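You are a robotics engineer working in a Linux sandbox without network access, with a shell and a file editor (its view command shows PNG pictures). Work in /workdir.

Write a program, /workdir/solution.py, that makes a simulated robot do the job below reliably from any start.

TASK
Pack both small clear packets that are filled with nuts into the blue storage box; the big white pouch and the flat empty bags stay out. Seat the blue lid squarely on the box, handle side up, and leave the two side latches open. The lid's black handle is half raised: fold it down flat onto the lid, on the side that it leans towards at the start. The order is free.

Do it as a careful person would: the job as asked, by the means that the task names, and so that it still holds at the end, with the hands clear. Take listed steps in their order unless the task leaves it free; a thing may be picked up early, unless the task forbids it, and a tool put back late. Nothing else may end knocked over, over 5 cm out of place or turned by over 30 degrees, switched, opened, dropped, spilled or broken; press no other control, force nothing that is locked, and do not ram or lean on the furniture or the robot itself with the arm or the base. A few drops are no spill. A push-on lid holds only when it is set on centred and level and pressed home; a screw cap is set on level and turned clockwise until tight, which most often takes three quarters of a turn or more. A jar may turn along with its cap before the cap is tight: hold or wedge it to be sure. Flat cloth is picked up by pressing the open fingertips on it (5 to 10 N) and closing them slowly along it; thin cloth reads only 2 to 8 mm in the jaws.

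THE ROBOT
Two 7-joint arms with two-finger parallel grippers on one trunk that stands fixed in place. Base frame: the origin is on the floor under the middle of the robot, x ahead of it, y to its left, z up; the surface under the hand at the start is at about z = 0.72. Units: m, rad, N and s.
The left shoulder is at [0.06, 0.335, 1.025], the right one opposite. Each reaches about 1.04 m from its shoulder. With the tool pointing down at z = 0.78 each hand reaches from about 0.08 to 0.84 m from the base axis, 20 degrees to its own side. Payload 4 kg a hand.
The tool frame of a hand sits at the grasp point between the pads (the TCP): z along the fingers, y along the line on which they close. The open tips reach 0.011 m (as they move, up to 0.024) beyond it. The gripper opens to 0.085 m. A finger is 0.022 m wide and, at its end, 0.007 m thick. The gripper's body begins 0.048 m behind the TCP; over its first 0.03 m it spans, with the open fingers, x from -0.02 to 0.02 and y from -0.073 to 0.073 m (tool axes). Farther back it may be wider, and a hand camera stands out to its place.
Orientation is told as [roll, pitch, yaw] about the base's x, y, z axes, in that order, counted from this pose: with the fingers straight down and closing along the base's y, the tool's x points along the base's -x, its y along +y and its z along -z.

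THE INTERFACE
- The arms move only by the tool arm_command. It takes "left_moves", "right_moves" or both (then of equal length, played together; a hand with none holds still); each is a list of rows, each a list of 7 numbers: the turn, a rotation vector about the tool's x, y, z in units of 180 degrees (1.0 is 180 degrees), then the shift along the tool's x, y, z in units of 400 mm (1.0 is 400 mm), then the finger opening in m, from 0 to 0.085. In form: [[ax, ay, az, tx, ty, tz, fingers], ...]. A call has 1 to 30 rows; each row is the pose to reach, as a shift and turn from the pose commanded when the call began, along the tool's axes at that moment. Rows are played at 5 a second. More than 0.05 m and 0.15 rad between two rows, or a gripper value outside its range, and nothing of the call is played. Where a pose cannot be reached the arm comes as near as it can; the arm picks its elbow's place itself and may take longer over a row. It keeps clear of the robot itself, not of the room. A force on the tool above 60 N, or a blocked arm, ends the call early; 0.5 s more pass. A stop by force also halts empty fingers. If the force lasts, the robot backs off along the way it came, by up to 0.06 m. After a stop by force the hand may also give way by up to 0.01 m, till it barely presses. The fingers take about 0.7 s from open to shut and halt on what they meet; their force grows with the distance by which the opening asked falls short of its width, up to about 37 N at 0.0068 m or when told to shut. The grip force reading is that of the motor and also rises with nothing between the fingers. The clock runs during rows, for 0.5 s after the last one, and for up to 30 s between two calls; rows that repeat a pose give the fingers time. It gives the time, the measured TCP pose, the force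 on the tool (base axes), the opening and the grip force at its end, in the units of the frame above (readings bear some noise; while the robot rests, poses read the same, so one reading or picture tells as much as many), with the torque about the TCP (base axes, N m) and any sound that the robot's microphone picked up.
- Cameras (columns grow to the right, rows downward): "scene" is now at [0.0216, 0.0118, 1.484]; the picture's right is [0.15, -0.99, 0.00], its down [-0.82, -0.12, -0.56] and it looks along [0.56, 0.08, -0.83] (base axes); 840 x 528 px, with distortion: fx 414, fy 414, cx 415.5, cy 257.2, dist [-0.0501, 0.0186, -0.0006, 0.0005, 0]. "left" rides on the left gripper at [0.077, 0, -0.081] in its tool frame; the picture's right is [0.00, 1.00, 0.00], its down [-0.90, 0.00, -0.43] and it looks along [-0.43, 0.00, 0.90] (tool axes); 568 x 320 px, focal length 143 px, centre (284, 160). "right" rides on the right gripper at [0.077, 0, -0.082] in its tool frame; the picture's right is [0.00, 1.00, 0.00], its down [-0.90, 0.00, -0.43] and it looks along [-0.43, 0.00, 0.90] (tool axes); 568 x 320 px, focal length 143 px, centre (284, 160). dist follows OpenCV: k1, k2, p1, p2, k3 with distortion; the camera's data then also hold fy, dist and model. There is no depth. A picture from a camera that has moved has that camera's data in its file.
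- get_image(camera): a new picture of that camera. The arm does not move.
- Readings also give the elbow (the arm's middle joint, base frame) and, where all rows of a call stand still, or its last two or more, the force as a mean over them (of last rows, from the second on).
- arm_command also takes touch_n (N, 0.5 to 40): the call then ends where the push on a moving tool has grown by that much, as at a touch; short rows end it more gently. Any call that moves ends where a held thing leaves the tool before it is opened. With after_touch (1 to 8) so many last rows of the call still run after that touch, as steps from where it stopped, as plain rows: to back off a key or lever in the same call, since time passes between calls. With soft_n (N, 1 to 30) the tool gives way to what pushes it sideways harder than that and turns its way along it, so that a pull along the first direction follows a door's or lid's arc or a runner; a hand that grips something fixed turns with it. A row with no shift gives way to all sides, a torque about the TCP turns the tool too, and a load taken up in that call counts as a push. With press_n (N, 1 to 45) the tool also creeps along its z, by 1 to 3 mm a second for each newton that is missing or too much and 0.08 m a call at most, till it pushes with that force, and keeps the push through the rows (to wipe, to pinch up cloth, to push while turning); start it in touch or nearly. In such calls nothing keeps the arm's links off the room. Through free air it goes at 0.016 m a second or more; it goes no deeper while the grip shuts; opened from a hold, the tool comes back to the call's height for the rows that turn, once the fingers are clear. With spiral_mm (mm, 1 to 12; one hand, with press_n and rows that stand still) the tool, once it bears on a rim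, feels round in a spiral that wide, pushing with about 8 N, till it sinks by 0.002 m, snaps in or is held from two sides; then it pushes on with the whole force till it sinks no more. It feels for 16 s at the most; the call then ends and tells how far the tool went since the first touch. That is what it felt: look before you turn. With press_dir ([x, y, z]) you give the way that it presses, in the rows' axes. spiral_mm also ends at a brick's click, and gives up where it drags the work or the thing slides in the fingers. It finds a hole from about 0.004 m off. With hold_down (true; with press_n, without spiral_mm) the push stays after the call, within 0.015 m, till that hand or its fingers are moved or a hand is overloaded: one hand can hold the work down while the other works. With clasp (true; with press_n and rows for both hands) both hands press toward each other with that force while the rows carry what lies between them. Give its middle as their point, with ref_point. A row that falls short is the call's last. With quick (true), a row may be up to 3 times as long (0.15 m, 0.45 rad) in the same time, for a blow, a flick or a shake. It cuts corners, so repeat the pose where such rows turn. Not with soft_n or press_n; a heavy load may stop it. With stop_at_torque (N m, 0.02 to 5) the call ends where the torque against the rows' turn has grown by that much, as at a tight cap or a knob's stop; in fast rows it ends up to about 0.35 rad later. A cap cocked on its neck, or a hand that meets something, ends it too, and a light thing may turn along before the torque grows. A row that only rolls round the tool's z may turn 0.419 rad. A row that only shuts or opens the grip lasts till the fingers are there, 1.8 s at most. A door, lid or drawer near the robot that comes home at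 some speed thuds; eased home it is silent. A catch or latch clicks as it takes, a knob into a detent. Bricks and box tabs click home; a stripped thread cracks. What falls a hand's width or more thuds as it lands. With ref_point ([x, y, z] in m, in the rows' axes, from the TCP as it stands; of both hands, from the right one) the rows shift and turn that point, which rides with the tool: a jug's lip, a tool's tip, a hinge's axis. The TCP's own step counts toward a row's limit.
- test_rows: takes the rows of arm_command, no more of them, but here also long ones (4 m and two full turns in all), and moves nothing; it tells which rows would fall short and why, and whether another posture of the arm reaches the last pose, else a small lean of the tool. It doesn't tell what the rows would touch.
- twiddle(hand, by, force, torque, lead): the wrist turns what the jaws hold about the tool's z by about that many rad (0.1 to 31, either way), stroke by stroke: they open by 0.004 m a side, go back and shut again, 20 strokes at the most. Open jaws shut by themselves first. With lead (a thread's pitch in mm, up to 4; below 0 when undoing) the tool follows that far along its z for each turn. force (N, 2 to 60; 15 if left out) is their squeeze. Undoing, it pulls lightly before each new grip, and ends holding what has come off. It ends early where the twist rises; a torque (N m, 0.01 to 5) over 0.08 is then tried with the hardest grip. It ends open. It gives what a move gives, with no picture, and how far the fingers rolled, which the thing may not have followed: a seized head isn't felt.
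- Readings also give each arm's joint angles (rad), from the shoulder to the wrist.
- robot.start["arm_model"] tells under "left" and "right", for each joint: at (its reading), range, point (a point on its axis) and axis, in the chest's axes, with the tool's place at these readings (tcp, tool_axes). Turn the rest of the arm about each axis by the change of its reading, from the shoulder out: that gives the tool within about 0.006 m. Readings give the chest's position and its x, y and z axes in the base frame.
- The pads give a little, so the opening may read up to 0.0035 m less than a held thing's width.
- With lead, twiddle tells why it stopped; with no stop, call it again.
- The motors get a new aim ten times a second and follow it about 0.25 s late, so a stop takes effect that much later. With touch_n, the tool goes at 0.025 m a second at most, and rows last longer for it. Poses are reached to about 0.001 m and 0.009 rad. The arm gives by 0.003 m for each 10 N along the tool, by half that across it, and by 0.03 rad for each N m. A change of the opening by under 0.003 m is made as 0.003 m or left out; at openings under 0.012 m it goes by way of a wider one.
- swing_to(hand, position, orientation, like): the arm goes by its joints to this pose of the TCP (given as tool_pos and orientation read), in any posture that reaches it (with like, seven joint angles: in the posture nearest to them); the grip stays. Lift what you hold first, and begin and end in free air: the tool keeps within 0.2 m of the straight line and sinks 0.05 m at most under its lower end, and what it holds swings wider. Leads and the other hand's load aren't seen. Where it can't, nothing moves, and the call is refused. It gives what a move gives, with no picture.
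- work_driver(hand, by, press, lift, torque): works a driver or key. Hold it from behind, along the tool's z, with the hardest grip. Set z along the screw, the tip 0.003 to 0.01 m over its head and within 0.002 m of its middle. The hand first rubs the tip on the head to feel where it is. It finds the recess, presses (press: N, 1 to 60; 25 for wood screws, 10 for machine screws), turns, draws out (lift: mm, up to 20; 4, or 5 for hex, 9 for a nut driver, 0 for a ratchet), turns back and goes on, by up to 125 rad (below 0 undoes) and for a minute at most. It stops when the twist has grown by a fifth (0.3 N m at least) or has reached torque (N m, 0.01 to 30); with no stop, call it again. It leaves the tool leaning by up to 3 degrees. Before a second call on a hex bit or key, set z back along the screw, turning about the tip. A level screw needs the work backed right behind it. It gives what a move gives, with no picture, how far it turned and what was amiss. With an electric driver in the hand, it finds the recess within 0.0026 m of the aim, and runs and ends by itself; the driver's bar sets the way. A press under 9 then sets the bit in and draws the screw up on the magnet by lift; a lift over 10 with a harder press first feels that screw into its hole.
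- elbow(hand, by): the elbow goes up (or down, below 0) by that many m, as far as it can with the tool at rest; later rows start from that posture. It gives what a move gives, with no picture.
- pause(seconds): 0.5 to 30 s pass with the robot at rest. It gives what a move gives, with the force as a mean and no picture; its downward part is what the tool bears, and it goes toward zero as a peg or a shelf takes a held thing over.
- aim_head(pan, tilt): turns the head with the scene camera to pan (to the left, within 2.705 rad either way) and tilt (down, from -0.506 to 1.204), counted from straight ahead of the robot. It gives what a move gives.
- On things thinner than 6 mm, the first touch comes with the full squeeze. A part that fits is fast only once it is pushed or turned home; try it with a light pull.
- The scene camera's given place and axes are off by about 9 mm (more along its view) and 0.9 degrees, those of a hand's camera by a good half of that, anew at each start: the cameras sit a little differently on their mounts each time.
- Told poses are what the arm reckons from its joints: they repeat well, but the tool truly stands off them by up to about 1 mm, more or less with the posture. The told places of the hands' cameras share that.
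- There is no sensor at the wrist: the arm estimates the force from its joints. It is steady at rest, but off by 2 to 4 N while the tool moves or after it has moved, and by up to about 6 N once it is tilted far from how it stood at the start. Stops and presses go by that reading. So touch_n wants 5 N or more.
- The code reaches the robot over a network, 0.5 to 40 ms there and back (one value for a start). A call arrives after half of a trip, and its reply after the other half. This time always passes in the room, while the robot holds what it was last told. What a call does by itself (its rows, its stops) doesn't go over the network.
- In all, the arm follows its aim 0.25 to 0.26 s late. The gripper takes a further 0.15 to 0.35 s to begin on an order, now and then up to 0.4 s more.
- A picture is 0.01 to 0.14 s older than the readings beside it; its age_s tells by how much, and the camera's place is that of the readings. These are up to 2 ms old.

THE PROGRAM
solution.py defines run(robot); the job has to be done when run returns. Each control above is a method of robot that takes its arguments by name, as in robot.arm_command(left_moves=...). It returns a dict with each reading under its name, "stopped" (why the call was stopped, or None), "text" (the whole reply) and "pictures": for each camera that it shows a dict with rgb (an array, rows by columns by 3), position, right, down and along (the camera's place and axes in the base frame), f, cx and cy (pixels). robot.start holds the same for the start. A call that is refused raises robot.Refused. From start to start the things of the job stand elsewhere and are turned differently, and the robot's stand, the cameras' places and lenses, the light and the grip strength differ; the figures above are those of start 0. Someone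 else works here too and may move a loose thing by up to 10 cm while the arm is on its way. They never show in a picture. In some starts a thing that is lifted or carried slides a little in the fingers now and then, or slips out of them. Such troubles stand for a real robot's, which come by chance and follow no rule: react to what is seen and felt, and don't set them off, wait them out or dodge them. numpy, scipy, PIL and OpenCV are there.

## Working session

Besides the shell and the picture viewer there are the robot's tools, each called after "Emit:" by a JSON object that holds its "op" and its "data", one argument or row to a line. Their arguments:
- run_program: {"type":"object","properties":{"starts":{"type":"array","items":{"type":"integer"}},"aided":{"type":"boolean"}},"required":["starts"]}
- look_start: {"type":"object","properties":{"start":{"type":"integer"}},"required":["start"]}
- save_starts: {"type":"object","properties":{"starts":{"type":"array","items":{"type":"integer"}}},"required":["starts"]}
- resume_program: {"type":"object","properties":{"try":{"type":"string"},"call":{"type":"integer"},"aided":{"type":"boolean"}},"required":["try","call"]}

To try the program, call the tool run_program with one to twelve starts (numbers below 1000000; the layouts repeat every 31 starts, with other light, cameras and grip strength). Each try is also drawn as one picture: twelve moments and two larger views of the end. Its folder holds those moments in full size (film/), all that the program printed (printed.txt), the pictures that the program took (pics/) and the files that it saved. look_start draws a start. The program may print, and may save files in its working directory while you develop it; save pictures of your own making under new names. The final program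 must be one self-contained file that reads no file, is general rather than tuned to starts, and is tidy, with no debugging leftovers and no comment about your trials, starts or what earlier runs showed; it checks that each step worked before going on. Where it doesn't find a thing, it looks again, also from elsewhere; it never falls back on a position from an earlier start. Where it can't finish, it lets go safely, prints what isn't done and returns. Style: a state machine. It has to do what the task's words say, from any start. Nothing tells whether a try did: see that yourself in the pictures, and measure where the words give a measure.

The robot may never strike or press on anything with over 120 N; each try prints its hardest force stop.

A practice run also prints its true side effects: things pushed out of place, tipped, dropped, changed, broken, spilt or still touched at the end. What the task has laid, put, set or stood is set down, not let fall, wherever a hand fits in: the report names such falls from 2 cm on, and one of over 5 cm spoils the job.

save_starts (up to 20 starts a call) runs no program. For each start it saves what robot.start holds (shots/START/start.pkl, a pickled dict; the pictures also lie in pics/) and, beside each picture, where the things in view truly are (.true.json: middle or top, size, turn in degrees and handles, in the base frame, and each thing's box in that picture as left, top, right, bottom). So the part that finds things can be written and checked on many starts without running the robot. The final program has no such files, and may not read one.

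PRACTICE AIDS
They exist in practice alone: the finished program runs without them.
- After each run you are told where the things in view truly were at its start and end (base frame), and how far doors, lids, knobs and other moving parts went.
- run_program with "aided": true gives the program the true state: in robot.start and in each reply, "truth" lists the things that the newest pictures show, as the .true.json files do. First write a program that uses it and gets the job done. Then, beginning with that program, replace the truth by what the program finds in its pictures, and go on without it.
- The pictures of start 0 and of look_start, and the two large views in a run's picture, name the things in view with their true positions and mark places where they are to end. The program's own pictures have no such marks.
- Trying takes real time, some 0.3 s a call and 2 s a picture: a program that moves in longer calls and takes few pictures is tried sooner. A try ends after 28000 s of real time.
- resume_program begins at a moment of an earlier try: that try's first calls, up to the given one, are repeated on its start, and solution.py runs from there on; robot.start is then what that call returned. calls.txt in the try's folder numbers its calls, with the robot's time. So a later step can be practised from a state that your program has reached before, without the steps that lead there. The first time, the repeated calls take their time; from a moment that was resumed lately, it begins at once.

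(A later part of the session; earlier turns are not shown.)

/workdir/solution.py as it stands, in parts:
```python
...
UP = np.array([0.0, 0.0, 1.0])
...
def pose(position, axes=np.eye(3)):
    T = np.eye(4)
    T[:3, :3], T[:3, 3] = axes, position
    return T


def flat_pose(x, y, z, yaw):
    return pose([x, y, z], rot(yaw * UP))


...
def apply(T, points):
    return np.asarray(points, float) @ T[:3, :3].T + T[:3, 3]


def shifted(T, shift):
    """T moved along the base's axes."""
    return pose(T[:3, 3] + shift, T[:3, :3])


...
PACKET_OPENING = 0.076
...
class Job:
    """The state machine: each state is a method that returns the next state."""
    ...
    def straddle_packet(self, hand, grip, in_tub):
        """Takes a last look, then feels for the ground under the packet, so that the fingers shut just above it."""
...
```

Emit:
{"op": "run_program", "data": {
  "starts": [82,83,84,85,86,87,88,89,90,91,92,93]
}}

```text
start 82: the program ran to its end; ended at 255 s after 120 calls; force stops 0; side effects: none; picture: runs/042_start82/film.png
truly, at the start (base frame, m): nut packet middle [0.6, 0.089, 0.75], turned -90.0 degrees; storage box middle [0.84, 0.064, 0.78], turned 2.0 degrees; nut packet middle [0.276, 0.237, 0.73], turned -87.0 degrees; storage box lid middle [0.899, -0.242, 0.73], turned 124.0 degrees; storage box handle middle [0.886, -0.251, 0.759], turned to 54.8 degrees (shut 0.0, open 180.0); clear tub middle [0.6, 0.089, 0.747], turned -90.0 degrees; left box latch middle [0.707, 0.06, 0.82], turned to 80.0 degrees (shut 0.0, open 80.0); small zip bag middle [0.522, 0.284, 0.722]; spoon middle [0.645, 0.271, 0.769], turned 94.0 degrees; bowl middle [0.644, 0.303, 0.756], turned -90.0 degrees; small zip bag middle [0.535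, -0.198, 0.722]
truly, at the end (base frame, m): storage box middle [0.84, 0.064, 0.78], turned 2.0 degrees; storage box lid middle [0.841, 0.064, 0.843], turned -178.0 degrees; storage box handle middle [0.842, 0.037, 0.849], turned to -0.0 degrees (shut 0.0, open 180.0); flour scoop middle [0.55, -0.68, 0.736], turned -86.0 degrees; small zip bag middle [0.532, -0.418, 0.722]; kitchen scale tare button middle [0.624, -0.565, 0.739], slid to -0.0 (shut 0.0, open 0.002); small zip bag middle [0.53, -0.308, 0.722]; nut pouch middle [0.688, 0.482, 0.736]; small zip bag middle [0.522, 0.284, 0.722]; kitchen scale middle [0.71, -0.51, 0.729], turned -90.0 degrees
truly, parts that move: storage box handle turns from 0 (shut) to 180 (open) degrees: 54.8 at the start, -0 to 54.8 on the way, -0 at the end; left box latch turns from 0 (shut) to 80 (open) degrees: 80 at the start, 80 to 80 on the way, 80 at the end; kitchen scale tare button slides from 0 (shut) to 2 (open) mm: -0 at the start, -0 to -0 on the way, -0 at the end; right box latch turns from 0 (shut) to 80 (open) degrees: 80 at the start, 80 to 80 on the way, 80 at the end

calls 120 cpu 20

start 83: the program ran to its end; ended at 377 s after 170 calls; force stops 0; side effects: none; picture: runs/042_start83/film.png
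truly, at the start (base frame, m): nut packet middle [0.6, 0.139, 0.75], turned -90.0 degrees; storage box middle [0.898, 0.122, 0.78], turned 6.0 degrees; nut packet middle [0.317, 0.119, 0.73], turned -163.0 degrees; storage box lid middle [0.765, -0.226, 0.731], turned -90.0 degrees; storage box handle middle [0.781, -0.226, 0.76], turned to 54.8 degrees (shut 0.0, open 180.0); clear tub middle [0.6, 0.139, 0.747], turned -90.0 degrees; left box latch middle [0.765, 0.109, 0.82], turned to 80.0 degrees (shut 0.0, open 80.0); small zip bag middle [0.522, 0.334, 0.722]; small zip bag middle [0.535, -0.148, 0.722]; small zip bag middle [0.53, -0.258, 0.722]; spoon middle [0.645, 0.321, 0.769], turned 94.0 degrees; bowl middle [0.644, 0.353, 0.756], turned -90.0 degrees
truly, at the end (base frame, m): storage box middle [0.898, 0.122, 0.78], turned 6.0 degrees; storage box lid middle [0.898, 0.122, 0.843], turned 6.0 degrees; storage box handle middle [0.895, 0.149, 0.849], turned to -0.0 degrees (shut 0.0, open 180.0); flour scoop middle [0.55, -0.63, 0.736], turned -86.0 degrees; kitchen scale tare button middle [0.624, -0.515, 0.739], slid to -0.0 (shut 0.0, open 0.002); small zip bag middle [0.532, -0.368, 0.722]; small zip bag middle [0.522, 0.334, 0.722]; nut pouch middle [0.688, 0.532, 0.736]; bowl middle [0.644, 0.353, 0.756], turned -90.0 degrees; spoon middle [0.645, 0.321, 0.769], turned 94.0 degrees; kitchen scale middle [0.71, -0.46, 0.729], turned -90.0 degrees
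truly, parts that move: storage box handle turns from 0 (shut) to 180 (open) degrees: 54.8 at the start, -0 to 90.4 on the way, -0 at the end; left box latch turns from 0 (shut) to 80 (open) degrees: 80 at the start, 80 to 80 on the way, 80 at the end; kitchen scale tare button slides from 0 (shut) to 2 (open) mm: -0 at the start, -0 to -0 on the way, -0 at the end; right box latch turns from 0 (shut) to 80 (open) degrees: 80 at the start, 80 to 80 on the way, 80 at the end
PICK_LID: the right hand did not arrive: stopped in row 5 (right hand): the held thing left the tool; the commanded pose is now the measured one
PICK_LID: the right hand did not arrive: stopped in row 5 (right hand): the held thing left the tool; the commanded pose is now the measured one
PICK_LID: the left hand did not arrive: stopped in row 6 (left hand): the held thing left the tool; the commanded pose is now the measured one
SWING #119 left [ 1.57 -0.59  1.76  1.68  0.58  1.38  0.58] -> [-0.67  0.27 -0.01  1.66  0.01  1.21  1.14] None
calls 170 cpu 32

start 84: the program ran to its end; ended at 271 s after 124 calls; force stops 0; side effects: none; picture: runs/042_start84/film.png
truly, at the start (base frame, m): nut packet middle [0.6, 0.139, 0.75], turned -90.0 degrees; storage box middle [0.938, 0.161, 0.78], turned -17.0 degrees; nut packet middle [0.451, -0.123, 0.73], turned 176.0 degrees; storage box lid middle [0.931, -0.235, 0.73], turned 10.0 degrees; storage box handle middle [0.929, -0.219, 0.759], turned to 54.8 degrees (shut 0.0, open 180.0); clear tub middle [0.6, 0.139, 0.747], turned -90.0 degrees; small zip bag middle [0.522, 0.334, 0.722]; small zip bag middle [0.53, -0.258, 0.722]; small zip bag middle [0.535, -0.148, 0.722]; spoon middle [0.645, 0.321, 0.769], turned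 94.0 degrees; bowl middle [0.644, 0.353, 0.756], turned -90.0 degrees; small zip bag middle [0.532, -0.368, 0.722]; torn zip bag middle [0.625, -0.258, 0.722]; left box latch middle [0.81, 0.2, 0.82], turned to 80.0 degrees (shut 0.0, open 80.0)
truly, at the end (base frame, m): storage box middle [0.938, 0.161, 0.78], turned -17.0 degrees; storage box lid middle [0.938, 0.16, 0.843], turned -16.0 degrees; storage box handle middle [0.945, 0.186, 0.849], turned to -0.0 degrees (shut 0.0, open 180.0); flour scoop middle [0.55, -0.63, 0.736], turned -86.0 degrees; kitchen scale tare button middle [0.624, -0.515, 0.739], slid to -0.0 (shut 0.0, open 0.002); small zip bag middle [0.532, -0.368, 0.722]; small zip bag middle [0.522, 0.334, 0.722]; nut pouch middle [0.688, 0.532, 0.736]; bowl middle [0.644, 0.353, 0.756], turned -90.0 degrees; spoon middle [0.645, 0.321, 0.769], turned 94.0 degrees; kitchen scale middle [0.71, -0.46, 0.729], turned -90.0 degrees
truly, parts that move: storage box handle turns from 0 (shut) to 180 (open) degrees: 54.8 at the start, -0 to 64.9 on the way, -0 at the end; left box latch turns from 0 (shut) to 80 (open) degrees: 80 at the start, 80 to 80 on the way, 80 at the end; kitchen scale tare button slides from 0 (shut) to 2 (open) mm: -0 at the start, -0 to -0 on the way, -0 at the end; right box latch turns from 0 (shut) to 80 (open) degrees: 80 at the start, 80 to 80 on the way, 80 at the end
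SWING #124 left [-1.47  0.58 -1.29  1.64  0.56  1.36  0.59] -> [-0.7   0.27 -0.04  1.66  0.01  1.21  1.15] None
calls 124 cpu 23

start 85: the program ran to its end; ended at 260 s after 121 calls; force stops 0; side effects: none; picture: runs/042_start85/film.png
truly, at the start (base frame, m): nut packet middle [0.601, 0.139, 0.75], turned -90.0 degrees; storage box middle [0.89, 0.159, 0.78], turned 176.0 degrees; nut packet middle [0.386, 0.196, 0.73], turned 21.0 degrees; storage box lid middle [0.79, -0.148, 0.73], turned 98.0 degrees; storage box handle middle [0.774, -0.15, 0.759], turned to 54.8 degrees (shut 0.0, open 180.0); small zip bag middle [0.535, -0.148, 0.722]; small zip bag middle [0.53, -0.258, 0.722]; clear tub middle [0.601, 0.139, 0.747], turned -90.0 degrees; torn zip bag middle [0.625, -0.258, 0.722]; small zip bag middle [0.532, -0.368, 0.722]; small zip bag middle [0.522, 0.334, 0.722]; right box latch middle [0.757, 0.167, 0.82], turned to 80.0 degrees (shut 0.0, open 80.0); spoon middle [0.646, 0.32, 0.769], turned 94.0 degrees
truly, at the end (base frame, m): storage box middle [0.89, 0.159, 0.78], turned 176.0 degrees; storage box lid middle [0.891, 0.158, 0.843], turned -3.0 degrees; storage box handle middle [0.893, 0.185, 0.849], turned to -0.0 degrees (shut 0.0, open 180.0); flour scoop middle [0.55, -0.63, 0.736], turned -86.0 degrees; kitchen scale tare button middle [0.624, -0.515, 0.739], slid to -0.0 (shut 0.0, open 0.002); small zip bag middle [0.532, -0.368, 0.722]; small zip bag middle [0.522, 0.334, 0.722]; nut pouch middle [0.688, 0.532, 0.736]; bowl middle [0.644, 0.353, 0.756], turned -90.0 degrees; spoon middle [0.646, 0.32, 0.769], turned 94.0 degrees; kitchen scale middle [0.71, -0.46, 0.729], turned -90.0 degrees
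truly, parts that move: storage box handle turns from 0 (shut) to 180 (open) degrees: 54.8 at the start, -0 to 60.1 on the way, -0 at the end; right box latch turns from 0 (shut) to 80 (open) degrees: 80 at the start, 80 to 80 on the way, 80 at the end; kitchen scale tare button slides from 0 (shut) to 2 (open) mm: -0 at the start, -0 to -0 on the way, -0 at the end; left box latch turns from 0 (shut) to 80 (open) degrees: 80 at the start, 80 to 80 on the way, 80 at the end

calls 121 cpu 20

start 86: the program ran to its end; ended at 347 s after 159 calls; force stops 0; side effects: none; picture: runs/042_start86/film.png
truly, at the start (base frame, m): nut packet middle [0.601, 0.139, 0.75], turned -90.0 degrees; storage box middle [0.751, 0.139, 0.78], turned -90.0 degrees; nut packet middle [0.315, 0.118, 0.73], turned -92.0 degrees; storage box lid middle [0.7, -0.21, 0.731], turned -97.0 degrees; storage box handle middle [0.716, -0.212, 0.759], turned to 54.8 degrees (shut 0.0, open 180.0); clear tub middle [0.601, 0.139, 0.747], turned -90.0 degrees; small zip bag middle [0.535, -0.148, 0.722]; small zip bag middle [0.53, -0.258, 0.722]; right box latch middle [0.751, 0.005, 0.82], turned to 80.0 degrees (shut 0.0, open 80.0)
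truly, at the end (base frame, m): storage box middle [0.8, 0.081, 0.78], turned -90.0 degrees; storage box lid middle [0.802, 0.081, 0.843], turned 90.0 degrees; storage box handle middle [0.775, 0.082, 0.849], turned to -0.0 degrees (shut 0.0, open 180.0); flour scoop middle [0.55, -0.63, 0.736], turned -86.0 degrees; kitchen scale tare button middle [0.624, -0.515, 0.739], slid to -0.0 (shut 0.0, open 0.002); small zip bag middle [0.532, -0.368, 0.722]; small zip bag middle [0.522, 0.334, 0.722]; nut pouch middle [0.688, 0.532, 0.736]; bowl middle [0.644, 0.353, 0.756], turned -90.0 degrees; spoon middle [0.646, 0.32, 0.769], turned 94.0 degrees; kitchen scale middle [0.71, -0.46, 0.729], turned -90.0 degrees
truly, parts that move: storage box handle turns from 0 (shut) to 180 (open) degrees: 54.8 at the start, -0 to 88.6 on the way, -0 at the end; right box latch turns from 0 (shut) to 80 (open) degrees: 80 at the start, 80 to 80 on the way, 80 at the end; kitchen scale tare button slides from 0 (shut) to 2 (open) mm: -0 at the start, -0 to -0 on the way, -0 at the end; left box latch turns from 0 (shut) to 80 (open) degrees: 80 at the start, 80 to 80 on the way, 80 at the end
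PICK_LID: the left hand did not arrive: stopped in row 6 (left hand): the held thing left the tool; the commanded pose is now the measured one
PICK_LID: the left hand did not arrive: stopped in row 4 (left hand): the held thing left the tool; the commanded pose is now the measured one
calls 159 cpu 27

start 87: the program ran to its end; ended at 218 s after 100 calls; force stops 0; side effects: none; picture: runs/042_start87/film.png
truly, at the start (base frame, m): nut packet middle [0.601, 0.139, 0.75], turned -90.0 degrees; storage box middle [0.751, 0.139, 0.78], turned -90.0 degrees; nut packet middle [0.439, -0.08, 0.73], turned -152.0 degrees; storage box lid middle [0.694, -0.226, 0.732], turned 97.0 degrees; storage box handle middle [0.679, -0.228, 0.76], turned to 54.7 degrees (shut 0.0, open 180.0); clear tub middle [0.601, 0.139, 0.747], turned -90.0 degrees; small zip bag middle [0.53, -0.258, 0.722]; small zip bag middle [0.522, 0.334, 0.722]
truly, at the end (base frame, m): storage box middle [0.751, 0.139, 0.78], turned -90.0 degrees; storage box lid middle [0.752, 0.139, 0.843], turned 90.0 degrees; storage box handle middle [0.725, 0.139, 0.849], turned to -0.0 degrees (shut 0.0, open 180.0); flour scoop middle [0.55, -0.63, 0.736], turned -86.0 degrees; kitchen scale tare button middle [0.624, -0.515, 0.739], slid to -0.0 (shut 0.0, open 0.002); small zip bag middle [0.532, -0.368, 0.722]; small zip bag middle [0.522, 0.334, 0.722]; nut pouch middle [0.688, 0.532, 0.736]; bowl middle [0.644, 0.353, 0.756], turned -90.0 degrees; spoon middle [0.646, 0.32, 0.769], turned 94.0 degrees; kitchen scale middle [0.71, -0.46, 0.729], turned -90.0 degrees
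truly, parts that move: storage box handle turns from 0 (shut) to 180 (open) degrees: 54.7 at the start, -0 to 55.6 on the way, -0 at the end; kitchen scale tare button slides from 0 (shut) to 2 (open) mm: -0 at the start, -0 to -0 on the way, -0 at the end; left box latch turns from 0 (shut) to 80 (open) degrees: 80 at the start, 80 to 80 on the way, 80 at the end; right box latch turns from 0 (shut) to 80 (open) degrees: 80 at the start, 80 to 80 on the way, 80 at the end

calls 100 cpu 15

start 88: the program ran to its end; ended at 306 s after 139 calls; force stops 0; side effects: none; picture: runs/042_start88/film.png
truly, at the start (base frame, m): nut packet middle [0.651, 0.089, 0.75], turned -90.0 degrees; storage box middle [0.854, 0.079, 0.78], turned -86.0 degrees; nut packet middle [0.453, 0.037, 0.73], turned -50.0 degrees; storage box lid middle [0.854, -0.252, 0.73], turned -115.0 degrees; storage box handle middle [0.868, -0.259, 0.759], turned to 54.8 degrees (shut 0.0, open 180.0); small zip bag middle [0.585, -0.198, 0.722]; clear tub middle [0.651, 0.089, 0.747], turned -90.0 degrees; small zip bag middle [0.572, 0.284, 0.722]; small zip bag middle [0.58, -0.308, 0.722]
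truly, at the end (base frame, m): storage box middle [0.855, 0.079, 0.78], turned -86.0 degrees; storage box lid middle [0.858, 0.078, 0.843], turned 94.0 degrees; storage box handle middle [0.83, 0.076, 0.849], turned to -0.0 degrees (shut 0.0, open 180.0); flour scoop middle [0.6, -0.68, 0.736], turned -86.0 degrees; small zip bag middle [0.582, -0.418, 0.722]; kitchen scale tare button middle [0.674, -0.565, 0.739], slid to -0.0 (shut 0.0, open 0.002); small zip bag middle [0.58, -0.308, 0.722]
truly, parts that move: storage box handle turns from 0 (shut) to 180 (open) degrees: 54.8 at the start, -0 to 64.1 on the way, -0 at the end; kitchen scale tare button slides from 0 (shut) to 2 (open) mm: -0 at the start, -0 to -0 on the way, -0 at the end; left box latch turns from 0 (shut) to 80 (open) degrees: 80 at the start, 80 to 80 on the way, 80 at the end; right box latch turns from 0 (shut) to 80 (open) degrees: 80 at the start, 80 to 80 on the way, 80 at the end
PICK_LID: the left hand did not arrive: stopped in row 8 (left hand): the held thing left the tool; the commanded pose is now the measured one
calls 139 cpu 28

start 89: the program ran to its end; ended at 263 s after 125 calls; force stops 0; side effects: none; picture: runs/042_start89/film.png
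truly, at the start (base frame, m): nut packet middle [0.651, 0.139, 0.75], turned -90.0 degrees; storage box middle [0.87, 0.125, 0.78], turned 97.0 degrees; nut packet middle [0.475, 0.217, 0.73], turned 38.0 degrees; storage box lid middle [0.961, -0.181, 0.73], turned -38.0 degrees; storage box handle middle [0.971, -0.169, 0.759], turned to 54.8 degrees (shut 0.0, open 180.0); small zip bag middle [0.572, 0.334, 0.722]; small zip bag middle [0.585, -0.148, 0.722]; small zip bag middle [0.58, -0.258, 0.722]; clear tub middle [0.651, 0.139, 0.747], turned -90.0 degrees
truly, at the end (base frame, m): storage box middle [0.87, 0.125, 0.78], turned 97.0 degrees; storage box lid middle [0.872, 0.125, 0.843], turned 97.0 degrees; storage box handle middle [0.845, 0.122, 0.849], turned to -0.0 degrees (shut 0.0, open 180.0); flour scoop middle [0.6, -0.63, 0.736], turned -86.0 degrees; kitchen scale tare button middle [0.674, -0.515, 0.739], slid to -0.0 (shut 0.0, open 0.002); small zip bag middle [0.582, -0.368, 0.722]; small zip bag middle [0.572, 0.334, 0.722]
truly, parts that move: storage box handle turns from 0 (shut) to 180 (open) degrees: 54.8 at the start, -0 to 54.8 on the way, -0 at the end; kitchen scale tare button slides from 0 (shut) to 2 (open) mm: -0 at the start, -0 to -0 on the way, -0 at the end; right box latch turns from 0 (shut) to 80 (open) degrees: 80 at the start, 80 to 80 on the way, 80 at the end; left box latch turns from 0 (shut) to 80 (open) degrees: 80 at the start, 80 to 80 on the way, 80 at the end
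SWING #82 right [-1.46  0.98 -1.81  1.64  0.96  1.73  0.19] -> [-0.69  0.27 -0.03  1.66  0.01  1.21  1.14] None
calls 125 cpu 22

start 90: the program ran to its end; ended at 320 s after 148 calls; force stops 0; side effects: none; picture: runs/042_start90/film.png
truly, at the start (base frame, m): nut packet middle [0.65, 0.139, 0.75], turned -90.0 degrees; storage box middle [0.88, 0.12, 0.78], turned -14.0 degrees; nut packet middle [0.404, 0.214, 0.73], turned 169.0 degrees; storage box lid middle [0.782, -0.19, 0.732], turned 106.0 degrees; storage box handle middle [0.767, -0.194, 0.761], turned to 54.6 degrees (shut 0.0, open 180.0); small zip bag middle [0.585, -0.148, 0.722]; small zip bag middle [0.58, -0.258, 0.722]; small zip bag middle [0.582, -0.368, 0.722]; torn zip bag middle [0.674, -0.258, 0.722]
truly, at the end (base frame, m): storage box middle [0.88, 0.12, 0.78], turned -14.0 degrees; storage box lid middle [0.879, 0.12, 0.843], turned 166.0 degrees; storage box handle middle [0.873, 0.094, 0.849], turned to -0.0 degrees (shut 0.0, open 180.0); flour scoop middle [0.6, -0.63, 0.736], turned -86.0 degrees; kitchen scale tare button middle [0.674, -0.515, 0.739], slid to -0.0 (shut 0.0, open 0.002); small zip bag middle [0.582, -0.368, 0.722]; small zip bag middle [0.572, 0.334, 0.722]
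truly, parts that move: storage box handle turns from 0 (shut) to 180 (open) degrees: 54.6 at the start, -0 to 54.6 on the way, -0 at the end; kitchen scale tare button slides from 0 (shut) to 2 (open) mm: -0 at the start, -0 to -0 on the way, -0 at the end; left box latch turns from 0 (shut) to 80 (open) degrees: 80 at the start, 80 to 80 on the way, 80 at the end; right box latch turns from 0 (shut) to 80 (open) degrees: 80 at the start, 80 to 80 on the way, 80 at the end

calls 148 cpu 32

start 91: the program ran to its end; ended at 300 s after 146 calls; force stops 0; side effects: none; picture: runs/042_start91/film.png
truly, at the start (base frame, m): nut packet middle [0.601, 0.139, 0.75], turned -90.0 degrees; storage box middle [0.751, 0.139, 0.78], turned -90.0 degrees; nut packet middle [0.341, 0.245, 0.73], turned 36.0 degrees; storage box lid middle [0.755, -0.11, 0.73], turned 0.0 degrees; storage box handle middle [0.755, -0.094, 0.759], turned to 54.8 degrees (shut 0.0, open 180.0); small zip bag middle [0.535, -0.148, 0.722]; small zip bag middle [0.53, -0.258, 0.722]
truly, at the end (base frame, m): storage box middle [0.751, 0.139, 0.78], turned -90.0 degrees; storage box lid middle [0.751, 0.139, 0.843], turned 90.0 degrees; storage box handle middle [0.724, 0.139, 0.849], turned to -0.0 degrees (shut 0.0, open 180.0); flour scoop middle [0.55, -0.63, 0.736], turned -86.0 degrees; kitchen scale tare button middle [0.624, -0.515, 0.739], slid to -0.0 (shut 0.0, open 0.002); small zip bag middle [0.532, -0.368, 0.722]; small zip bag middle [0.522, 0.334, 0.722]; nut pouch middle [0.688, 0.532, 0.736]; bowl middle [0.644, 0.353, 0.756], turned -90.0 degrees; spoon middle [0.646, 0.32, 0.769], turned 94.0 degrees; kitchen scale middle [0.71, -0.46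, 0.729], turned -90.0 degrees
truly, parts that move: storage box handle turns from 0 (shut) to 180 (open) degrees: 54.8 at the start, -0 to 88.1 on the way, -0 at the end; kitchen scale tare button slides from 0 (shut) to 2 (open) mm: -0 at the start, -0 to -0 on the way, -0 at the end; left box latch turns from 0 (shut) to 80 (open) degrees: 80 at the start, 80 to 80 on the way, 80 at the end; right box latch turns from 0 (shut) to 80 (open) degrees: 80 at the start, 80 to 80 on the way, 80 at the end
PICK_LID: the left hand did not arrive: stopped in row 7 (left hand): the held thing left the tool; the commanded pose is now the measured one
calls 146 cpu 22

start 92: the program ran to its end; ended at 281 s after 136 calls; force stops 0; side effects: none; picture: runs/042_start92/film.png
truly, at the start (base frame, m): nut packet middle [0.601, 0.089, 0.75], turned -90.0 degrees; storage box middle [0.751, 0.089, 0.78], turned -90.0 degrees; nut packet middle [0.432, 0.284, 0.73], turned -173.0 degrees; storage box lid middle [0.902, -0.219, 0.73], turned 22.0 degrees; storage box handle middle [0.896, -0.205, 0.759], turned to 54.8 degrees (shut 0.0, open 180.0); small zip bag middle [0.535, -0.198, 0.722]; small zip bag middle [0.53, -0.308, 0.722]; clear tub middle [0.601, 0.089, 0.747], turned -90.0 degrees; small zip bag middle [0.522, 0.284, 0.722]; left box latch middle [0.751, 0.222, 0.82], turned to 80.0 degrees (shut 0.0, open 80.0); spoon middle [0.646, 0.27, 0.769], turned 94.0 degrees
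truly, at the end (base frame, m): storage box middle [0.752, 0.089, 0.78], turned -90.0 degrees; storage box lid middle [0.754, 0.09, 0.843], turned 90.0 degrees; storage box handle middle [0.727, 0.09, 0.849], turned to -0.0 degrees (shut 0.0, open 180.0); flour scoop middle [0.55, -0.68, 0.736], turned -86.0 degrees; small zip bag middle [0.532, -0.418, 0.722]; kitchen scale tare button middle [0.624, -0.565, 0.739], slid to -0.0 (shut 0.0, open 0.002); small zip bag middle [0.53, -0.308, 0.722]; nut pouch middle [0.688, 0.482, 0.736]; small zip bag middle [0.522, 0.284, 0.722]; kitchen scale middle [0.71, -0.51, 0.729], turned -90.0 degrees
truly, parts that move: storage box handle turns from 0 (shut) to 180 (open) degrees: 54.8 at the start, -0 to 63.1 on the way, -0 at the end; left box latch turns from 0 (shut) to 80 (open) degrees: 80 at the start, 80 to 80 on the way, 80 at the end; kitchen scale tare button slides from 0 (shut) to 2 (open) mm: -0 at the start, -0 to -0 on the way, -0 at the end; right box latch turns from 0 (shut) to 80 (open) degrees: 80 at the start, 80 to 80 on the way, 80 at the end
SEAT_LID: the lid did not go down over the rim
calls 136 cpu 21

start 93: the program ran to its end; ended at 260 s after 122 calls; force stops 0; side effects: none; picture: runs/042_start93/film.png
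truly, at the start (base frame, m): nut packet middle [0.601, 0.139, 0.75], turned -90.0 degrees; storage box middle [0.859, 0.115, 0.78], turned -164.0 degrees; nut packet middle [0.399, 0.131, 0.73], turned 177.0 degrees; storage box lid middle [0.737, -0.182, 0.732], turned 148.0 degrees; storage box handle middle [0.729, -0.195, 0.761], turned to 54.8 degrees (shut 0.0, open 180.0); small zip bag middle [0.535, -0.148, 0.722]; small zip bag middle [0.53, -0.258, 0.722]; clear tub middle [0.601, 0.139, 0.747], turned -90.0 degrees
truly, at the end (base frame, m): storage box middle [0.859, 0.115, 0.78], turned -164.0 degrees; storage box lid middle [0.86, 0.114, 0.843], turned 16.0 degrees; storage box handle middle [0.853, 0.14, 0.849], turned to -0.0 degrees (shut 0.0, open 180.0); flour scoop middle [0.55, -0.63, 0.736], turned -86.0 degrees; kitchen scale tare button middle [0.624, -0.515, 0.739], slid to -0.0 (shut 0.0, open 0.002); small zip bag middle [0.532, -0.368, 0.722]; small zip bag middle [0.522, 0.334, 0.722]; nut pouch middle [0.688, 0.532, 0.736]; bowl middle [0.644, 0.353, 0.756], turned -90.0 degrees; spoon middle [0.646, 0.32, 0.769], turned 94.0 degrees; kitchen scale middle [0.71, -0.46, 0.729], turned -90.0 degrees
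truly, parts that move: storage box handle turns from 0 (shut) to 180 (open) degrees: 54.8 at the start, -0 to 56.3 on the way, -0 at the end; kitchen scale tare button slides from 0 (shut) to 2 (open) mm: -0 at the start, -0 to -0 on the way, -0 at the end; right box latch turns from 0 (shut) to 80 (open) degrees: 80 at the start, 80 to 80 on the way, 80 at the end; left box latch turns from 0 (shut) to 80 (open) degrees: 80 at the start, 80 to 80 on the way, 80 at the end

calls 122 cpu 19
```

```bash
cd /workdir; grep -E "^#" runs/042_start90/log.txt | cut -c1-50 | tr '\n' ';'; echo; grep -E "plan " runs/042_start90/log.txt | cut -c1-130; echo; grep -v " sup 0.[2-5]" runs/042_start92/log.txt | grep -B22 -A8 "^SEAT_LID" | grep -v "scene lid" | cut -c1-150 | awk '!s[$1 $2]++'
cat > dev/x_look.py <<'EOF'


def run(robot):
    robot.start.setdefault('pictures', {})
    for c in ('scene', 'left', 'right'):
        if c not in robot.start['pictures']: robot.start['pictures'][c] = robot.get_image(camera=c)['pictures'][c]
    job = Job(robot); hand = job.rig.hands[0]; hand.opening = PACKET_OPENING
    job.scene.tracker.poses['box'] = flat_pose(0.8, 0.14, 0.72, 1.57)
    grip = shifted(hand.tool, -0.06 * UP); job.packet = pose(apply(grip, [-0.006, 0, 0.014]))
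    pb = Job.packets_below
    def below(self, *a):
        r = pb(self, *a); print([np.round(p[:3, 3], 3) for p in r]); return r
    Job.packets_below = below
    try: job.straddle_packet(hand, grip, False); print('no alarm', hand.grip(0.0))
    except Trouble as e: print(e)
EOF
cat src/[0-9]*.py dev/x_look.py > solution.py
```

```text
#1 t=1 SURVEY handle 55/None [];#4 t=11 MEASURE_BOX handle 55/None [];#8 t=24 SURVEY handle 55/None [];#10 t=29 MEASURE_BOX handle 55/None [];#14 t=41 SURVEY handle 55/None [];#16 t=46 MEASURE_BOX handle 55/None [];#20 t=58 SURVEY handle 55/None [];#22 t=63 MEASURE_BOX handle 55/None [];#26 t=75 SURVEY handle 55/None [];#28 t=79 MEASURE_BOX handle 55/None [];#32 t=91 SURVEY handle 55/None [];#34 t=96 PICK_PACKET handle 55/None [];#45 t=121 PACK_PACKET handle 55/None [];#55 t=144 CHECK_BOX handle 55/None [];#57 t=146 SURVEY handle 55/None [];#59 t=150 PICK_PACKET handle 55/None [];#71 t=177 PACK_PACKET handle 55/None [];#80 t=197 CHECK_BOX handle 55/None [];#82 t=200 SURVEY handle 55/None [];#84 t=204 PICK_LID handle 55/None [];#97 t=232 REST_LID handle 55/None [];#104 t=245 SURVEY handle 55/None [];#106 t=250 PICK_LID handle 55/None [];#119 t=274 SEAT_LID handle 54/None [];#133 t=289 CHECK_LID handle 54/None [];#137 t=297 FOLD_HANDLE handle 52/None [];#141 t=305 CHECK_LID handle 52/None [];
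   plan right cost 0.59 grip (0.765 -0.195 0.7725 y106.0 t0.4) to (0.410 -0.040 0.7200 y166.4 t0.0)
   plan right cost 0.58 grip (0.761 -0.196 0.7729 y105.6 t0.3) to (0.410 -0.040 0.7200 y166.2 t0.0)
   plan left cost 0.55 grip (0.403 -0.060 0.7717 y-13.6 t34.3) to (0.880 0.120 0.8332 y166.3 t0.1)
   plan left cost 0.55 grip (0.403 -0.061 0.7717 y-13.6 t34.7) to (0.880 0.120 0.8331 y166.3 t0.1)

   #73 right lid sup 0.65 (0.900 -0.221 0.8997 y23.3 t0.5) 
#73 t=158 SEAT_LID handle 56/None []
   #74 right (0.729 0.088 0.9529 y96.7 t30.4) F=[ 0.4 -1.7 -1.1] w=0.0091 g=23.1 stop=
   #76 right lid sup 0.63 (0.750 0.091 0.8985 y89.5 t0.6) 
   #77 right (0.730 0.086 0.9058 y96.9 t29.9) F=[ 0.1 -0.9 -1.2] w=0.0091 g=22.9 stop=
   #79 right lid sup 0.65 (0.752 0.089 0.8516 y90.0 t0.4) 
   #80 right (0.731 0.086 0.8896 y96.7 t30.2) F=[-1.4 -0.5  1. ] w=0.0091 g=22.2 stop=in row 8 (right hand): TOUCH; the commanded pose now lies on the
SEAT_LID: the lid did not go down over the rim
#82 t=166 RECOVER handle 56/None []
   #83 right (0.731 0.086 0.9498 y96.7 t30.2) F=[ 0.1 -1.9 -2.3] w=0.0091 g=23.1 stop=
   #84 right (0.891 -0.200 0.9501 y30.6 t29.7) F=[-0.4 -0.8 -1.9] w=0.0091 g=22.8 stop=
   #85 right (0.889 -0.200 0.8026 y30.1 t29.5) F=[ 1.6 -0.8 -1.6] w=0.0091 g=22.6 stop=
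   #86 right (0.891 -0.200 0.7768 y30.3 t30.1) F=[-1.3 -0.5  2.7] w=0.0091 g=22.6 stop=
   #88 right (0.865 -0.198 0.8167 y30.3 t30.2) F=[ 1.4  0.  -0.3] w=0.0304 g=0.3 stop=
#88 t=184 SURVEY handle 56/None []
```

Emit:
{"op": "resume_program", "data": {
  "try": "038_start70",
  "call": 38
}}

```text
start 70: the program ran to its end; ended at 102 s after 6 calls; force stops 0; side effects: none; picture: runs/043_start70/film.png
truly, at the start (base frame, m): nut packet middle [0.601, 0.139, 0.75], turned -90.0 degrees; storage box middle [0.751, 0.139, 0.78], turned -90.0 degrees; nut packet middle [0.3, -0.09, 0.73], turned -2.0 degrees; storage box lid middle [0.772, -0.189, 0.732], turned -165.0 degrees; storage box handle middle [0.776, -0.204, 0.76], turned to 54.9 degrees (shut 0.0, open 180.0); small zip bag middle [0.53, -0.258, 0.722]; small zip bag middle [0.535, -0.148, 0.722]; small zip bag middle [0.532, -0.368, 0.722]; clear tub middle [0.601, 0.139, 0.747], turned -90.0 degrees; torn zip bag middle [0.625, -0.258, 0.722]
truly, at the end (base frame, m): storage box middle [0.751, 0.139, 0.78], turned -90.0 degrees; nut packet middle [0.305, -0.147, 0.73], turned -2.0 degrees; storage box lid middle [0.772, -0.189, 0.732], turned -165.0 degrees; storage box handle middle [0.776, -0.204, 0.76], turned to 54.9 degrees (shut 0.0, open 180.0); small zip bag middle [0.535, -0.148, 0.722]; small zip bag middle [0.53, -0.258, 0.722]; flour scoop middle [0.55, -0.63, 0.736], turned -86.0 degrees; small zip bag middle [0.532, -0.368, 0.722]; torn zip bag middle [0.625, -0.258, 0.722]; kitchen scale tare button middle [0.624, -0.515, 0.739], slid to -0.0 (shut 0.0, open 0.002); clear tub middle [0.601, 0.138, 0.747], turned -90.0 degrees; kitchen scale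 middle [0.71, -0.46, 0.729], turned -90.0 degrees
truly, parts that move: storage box handle turns from 0 (shut) to 180 (open) degrees: 54.9 at the start, 54.9 to 54.9 on the way, 54.9 at the end; kitchen scale tare button slides from 0 (shut) to 2 (open) mm: -0 at the start, -0 to -0 on the way, -0 at the end
[array([ 0.309, -0.144,  0.73 ])]
the packet has moved
```

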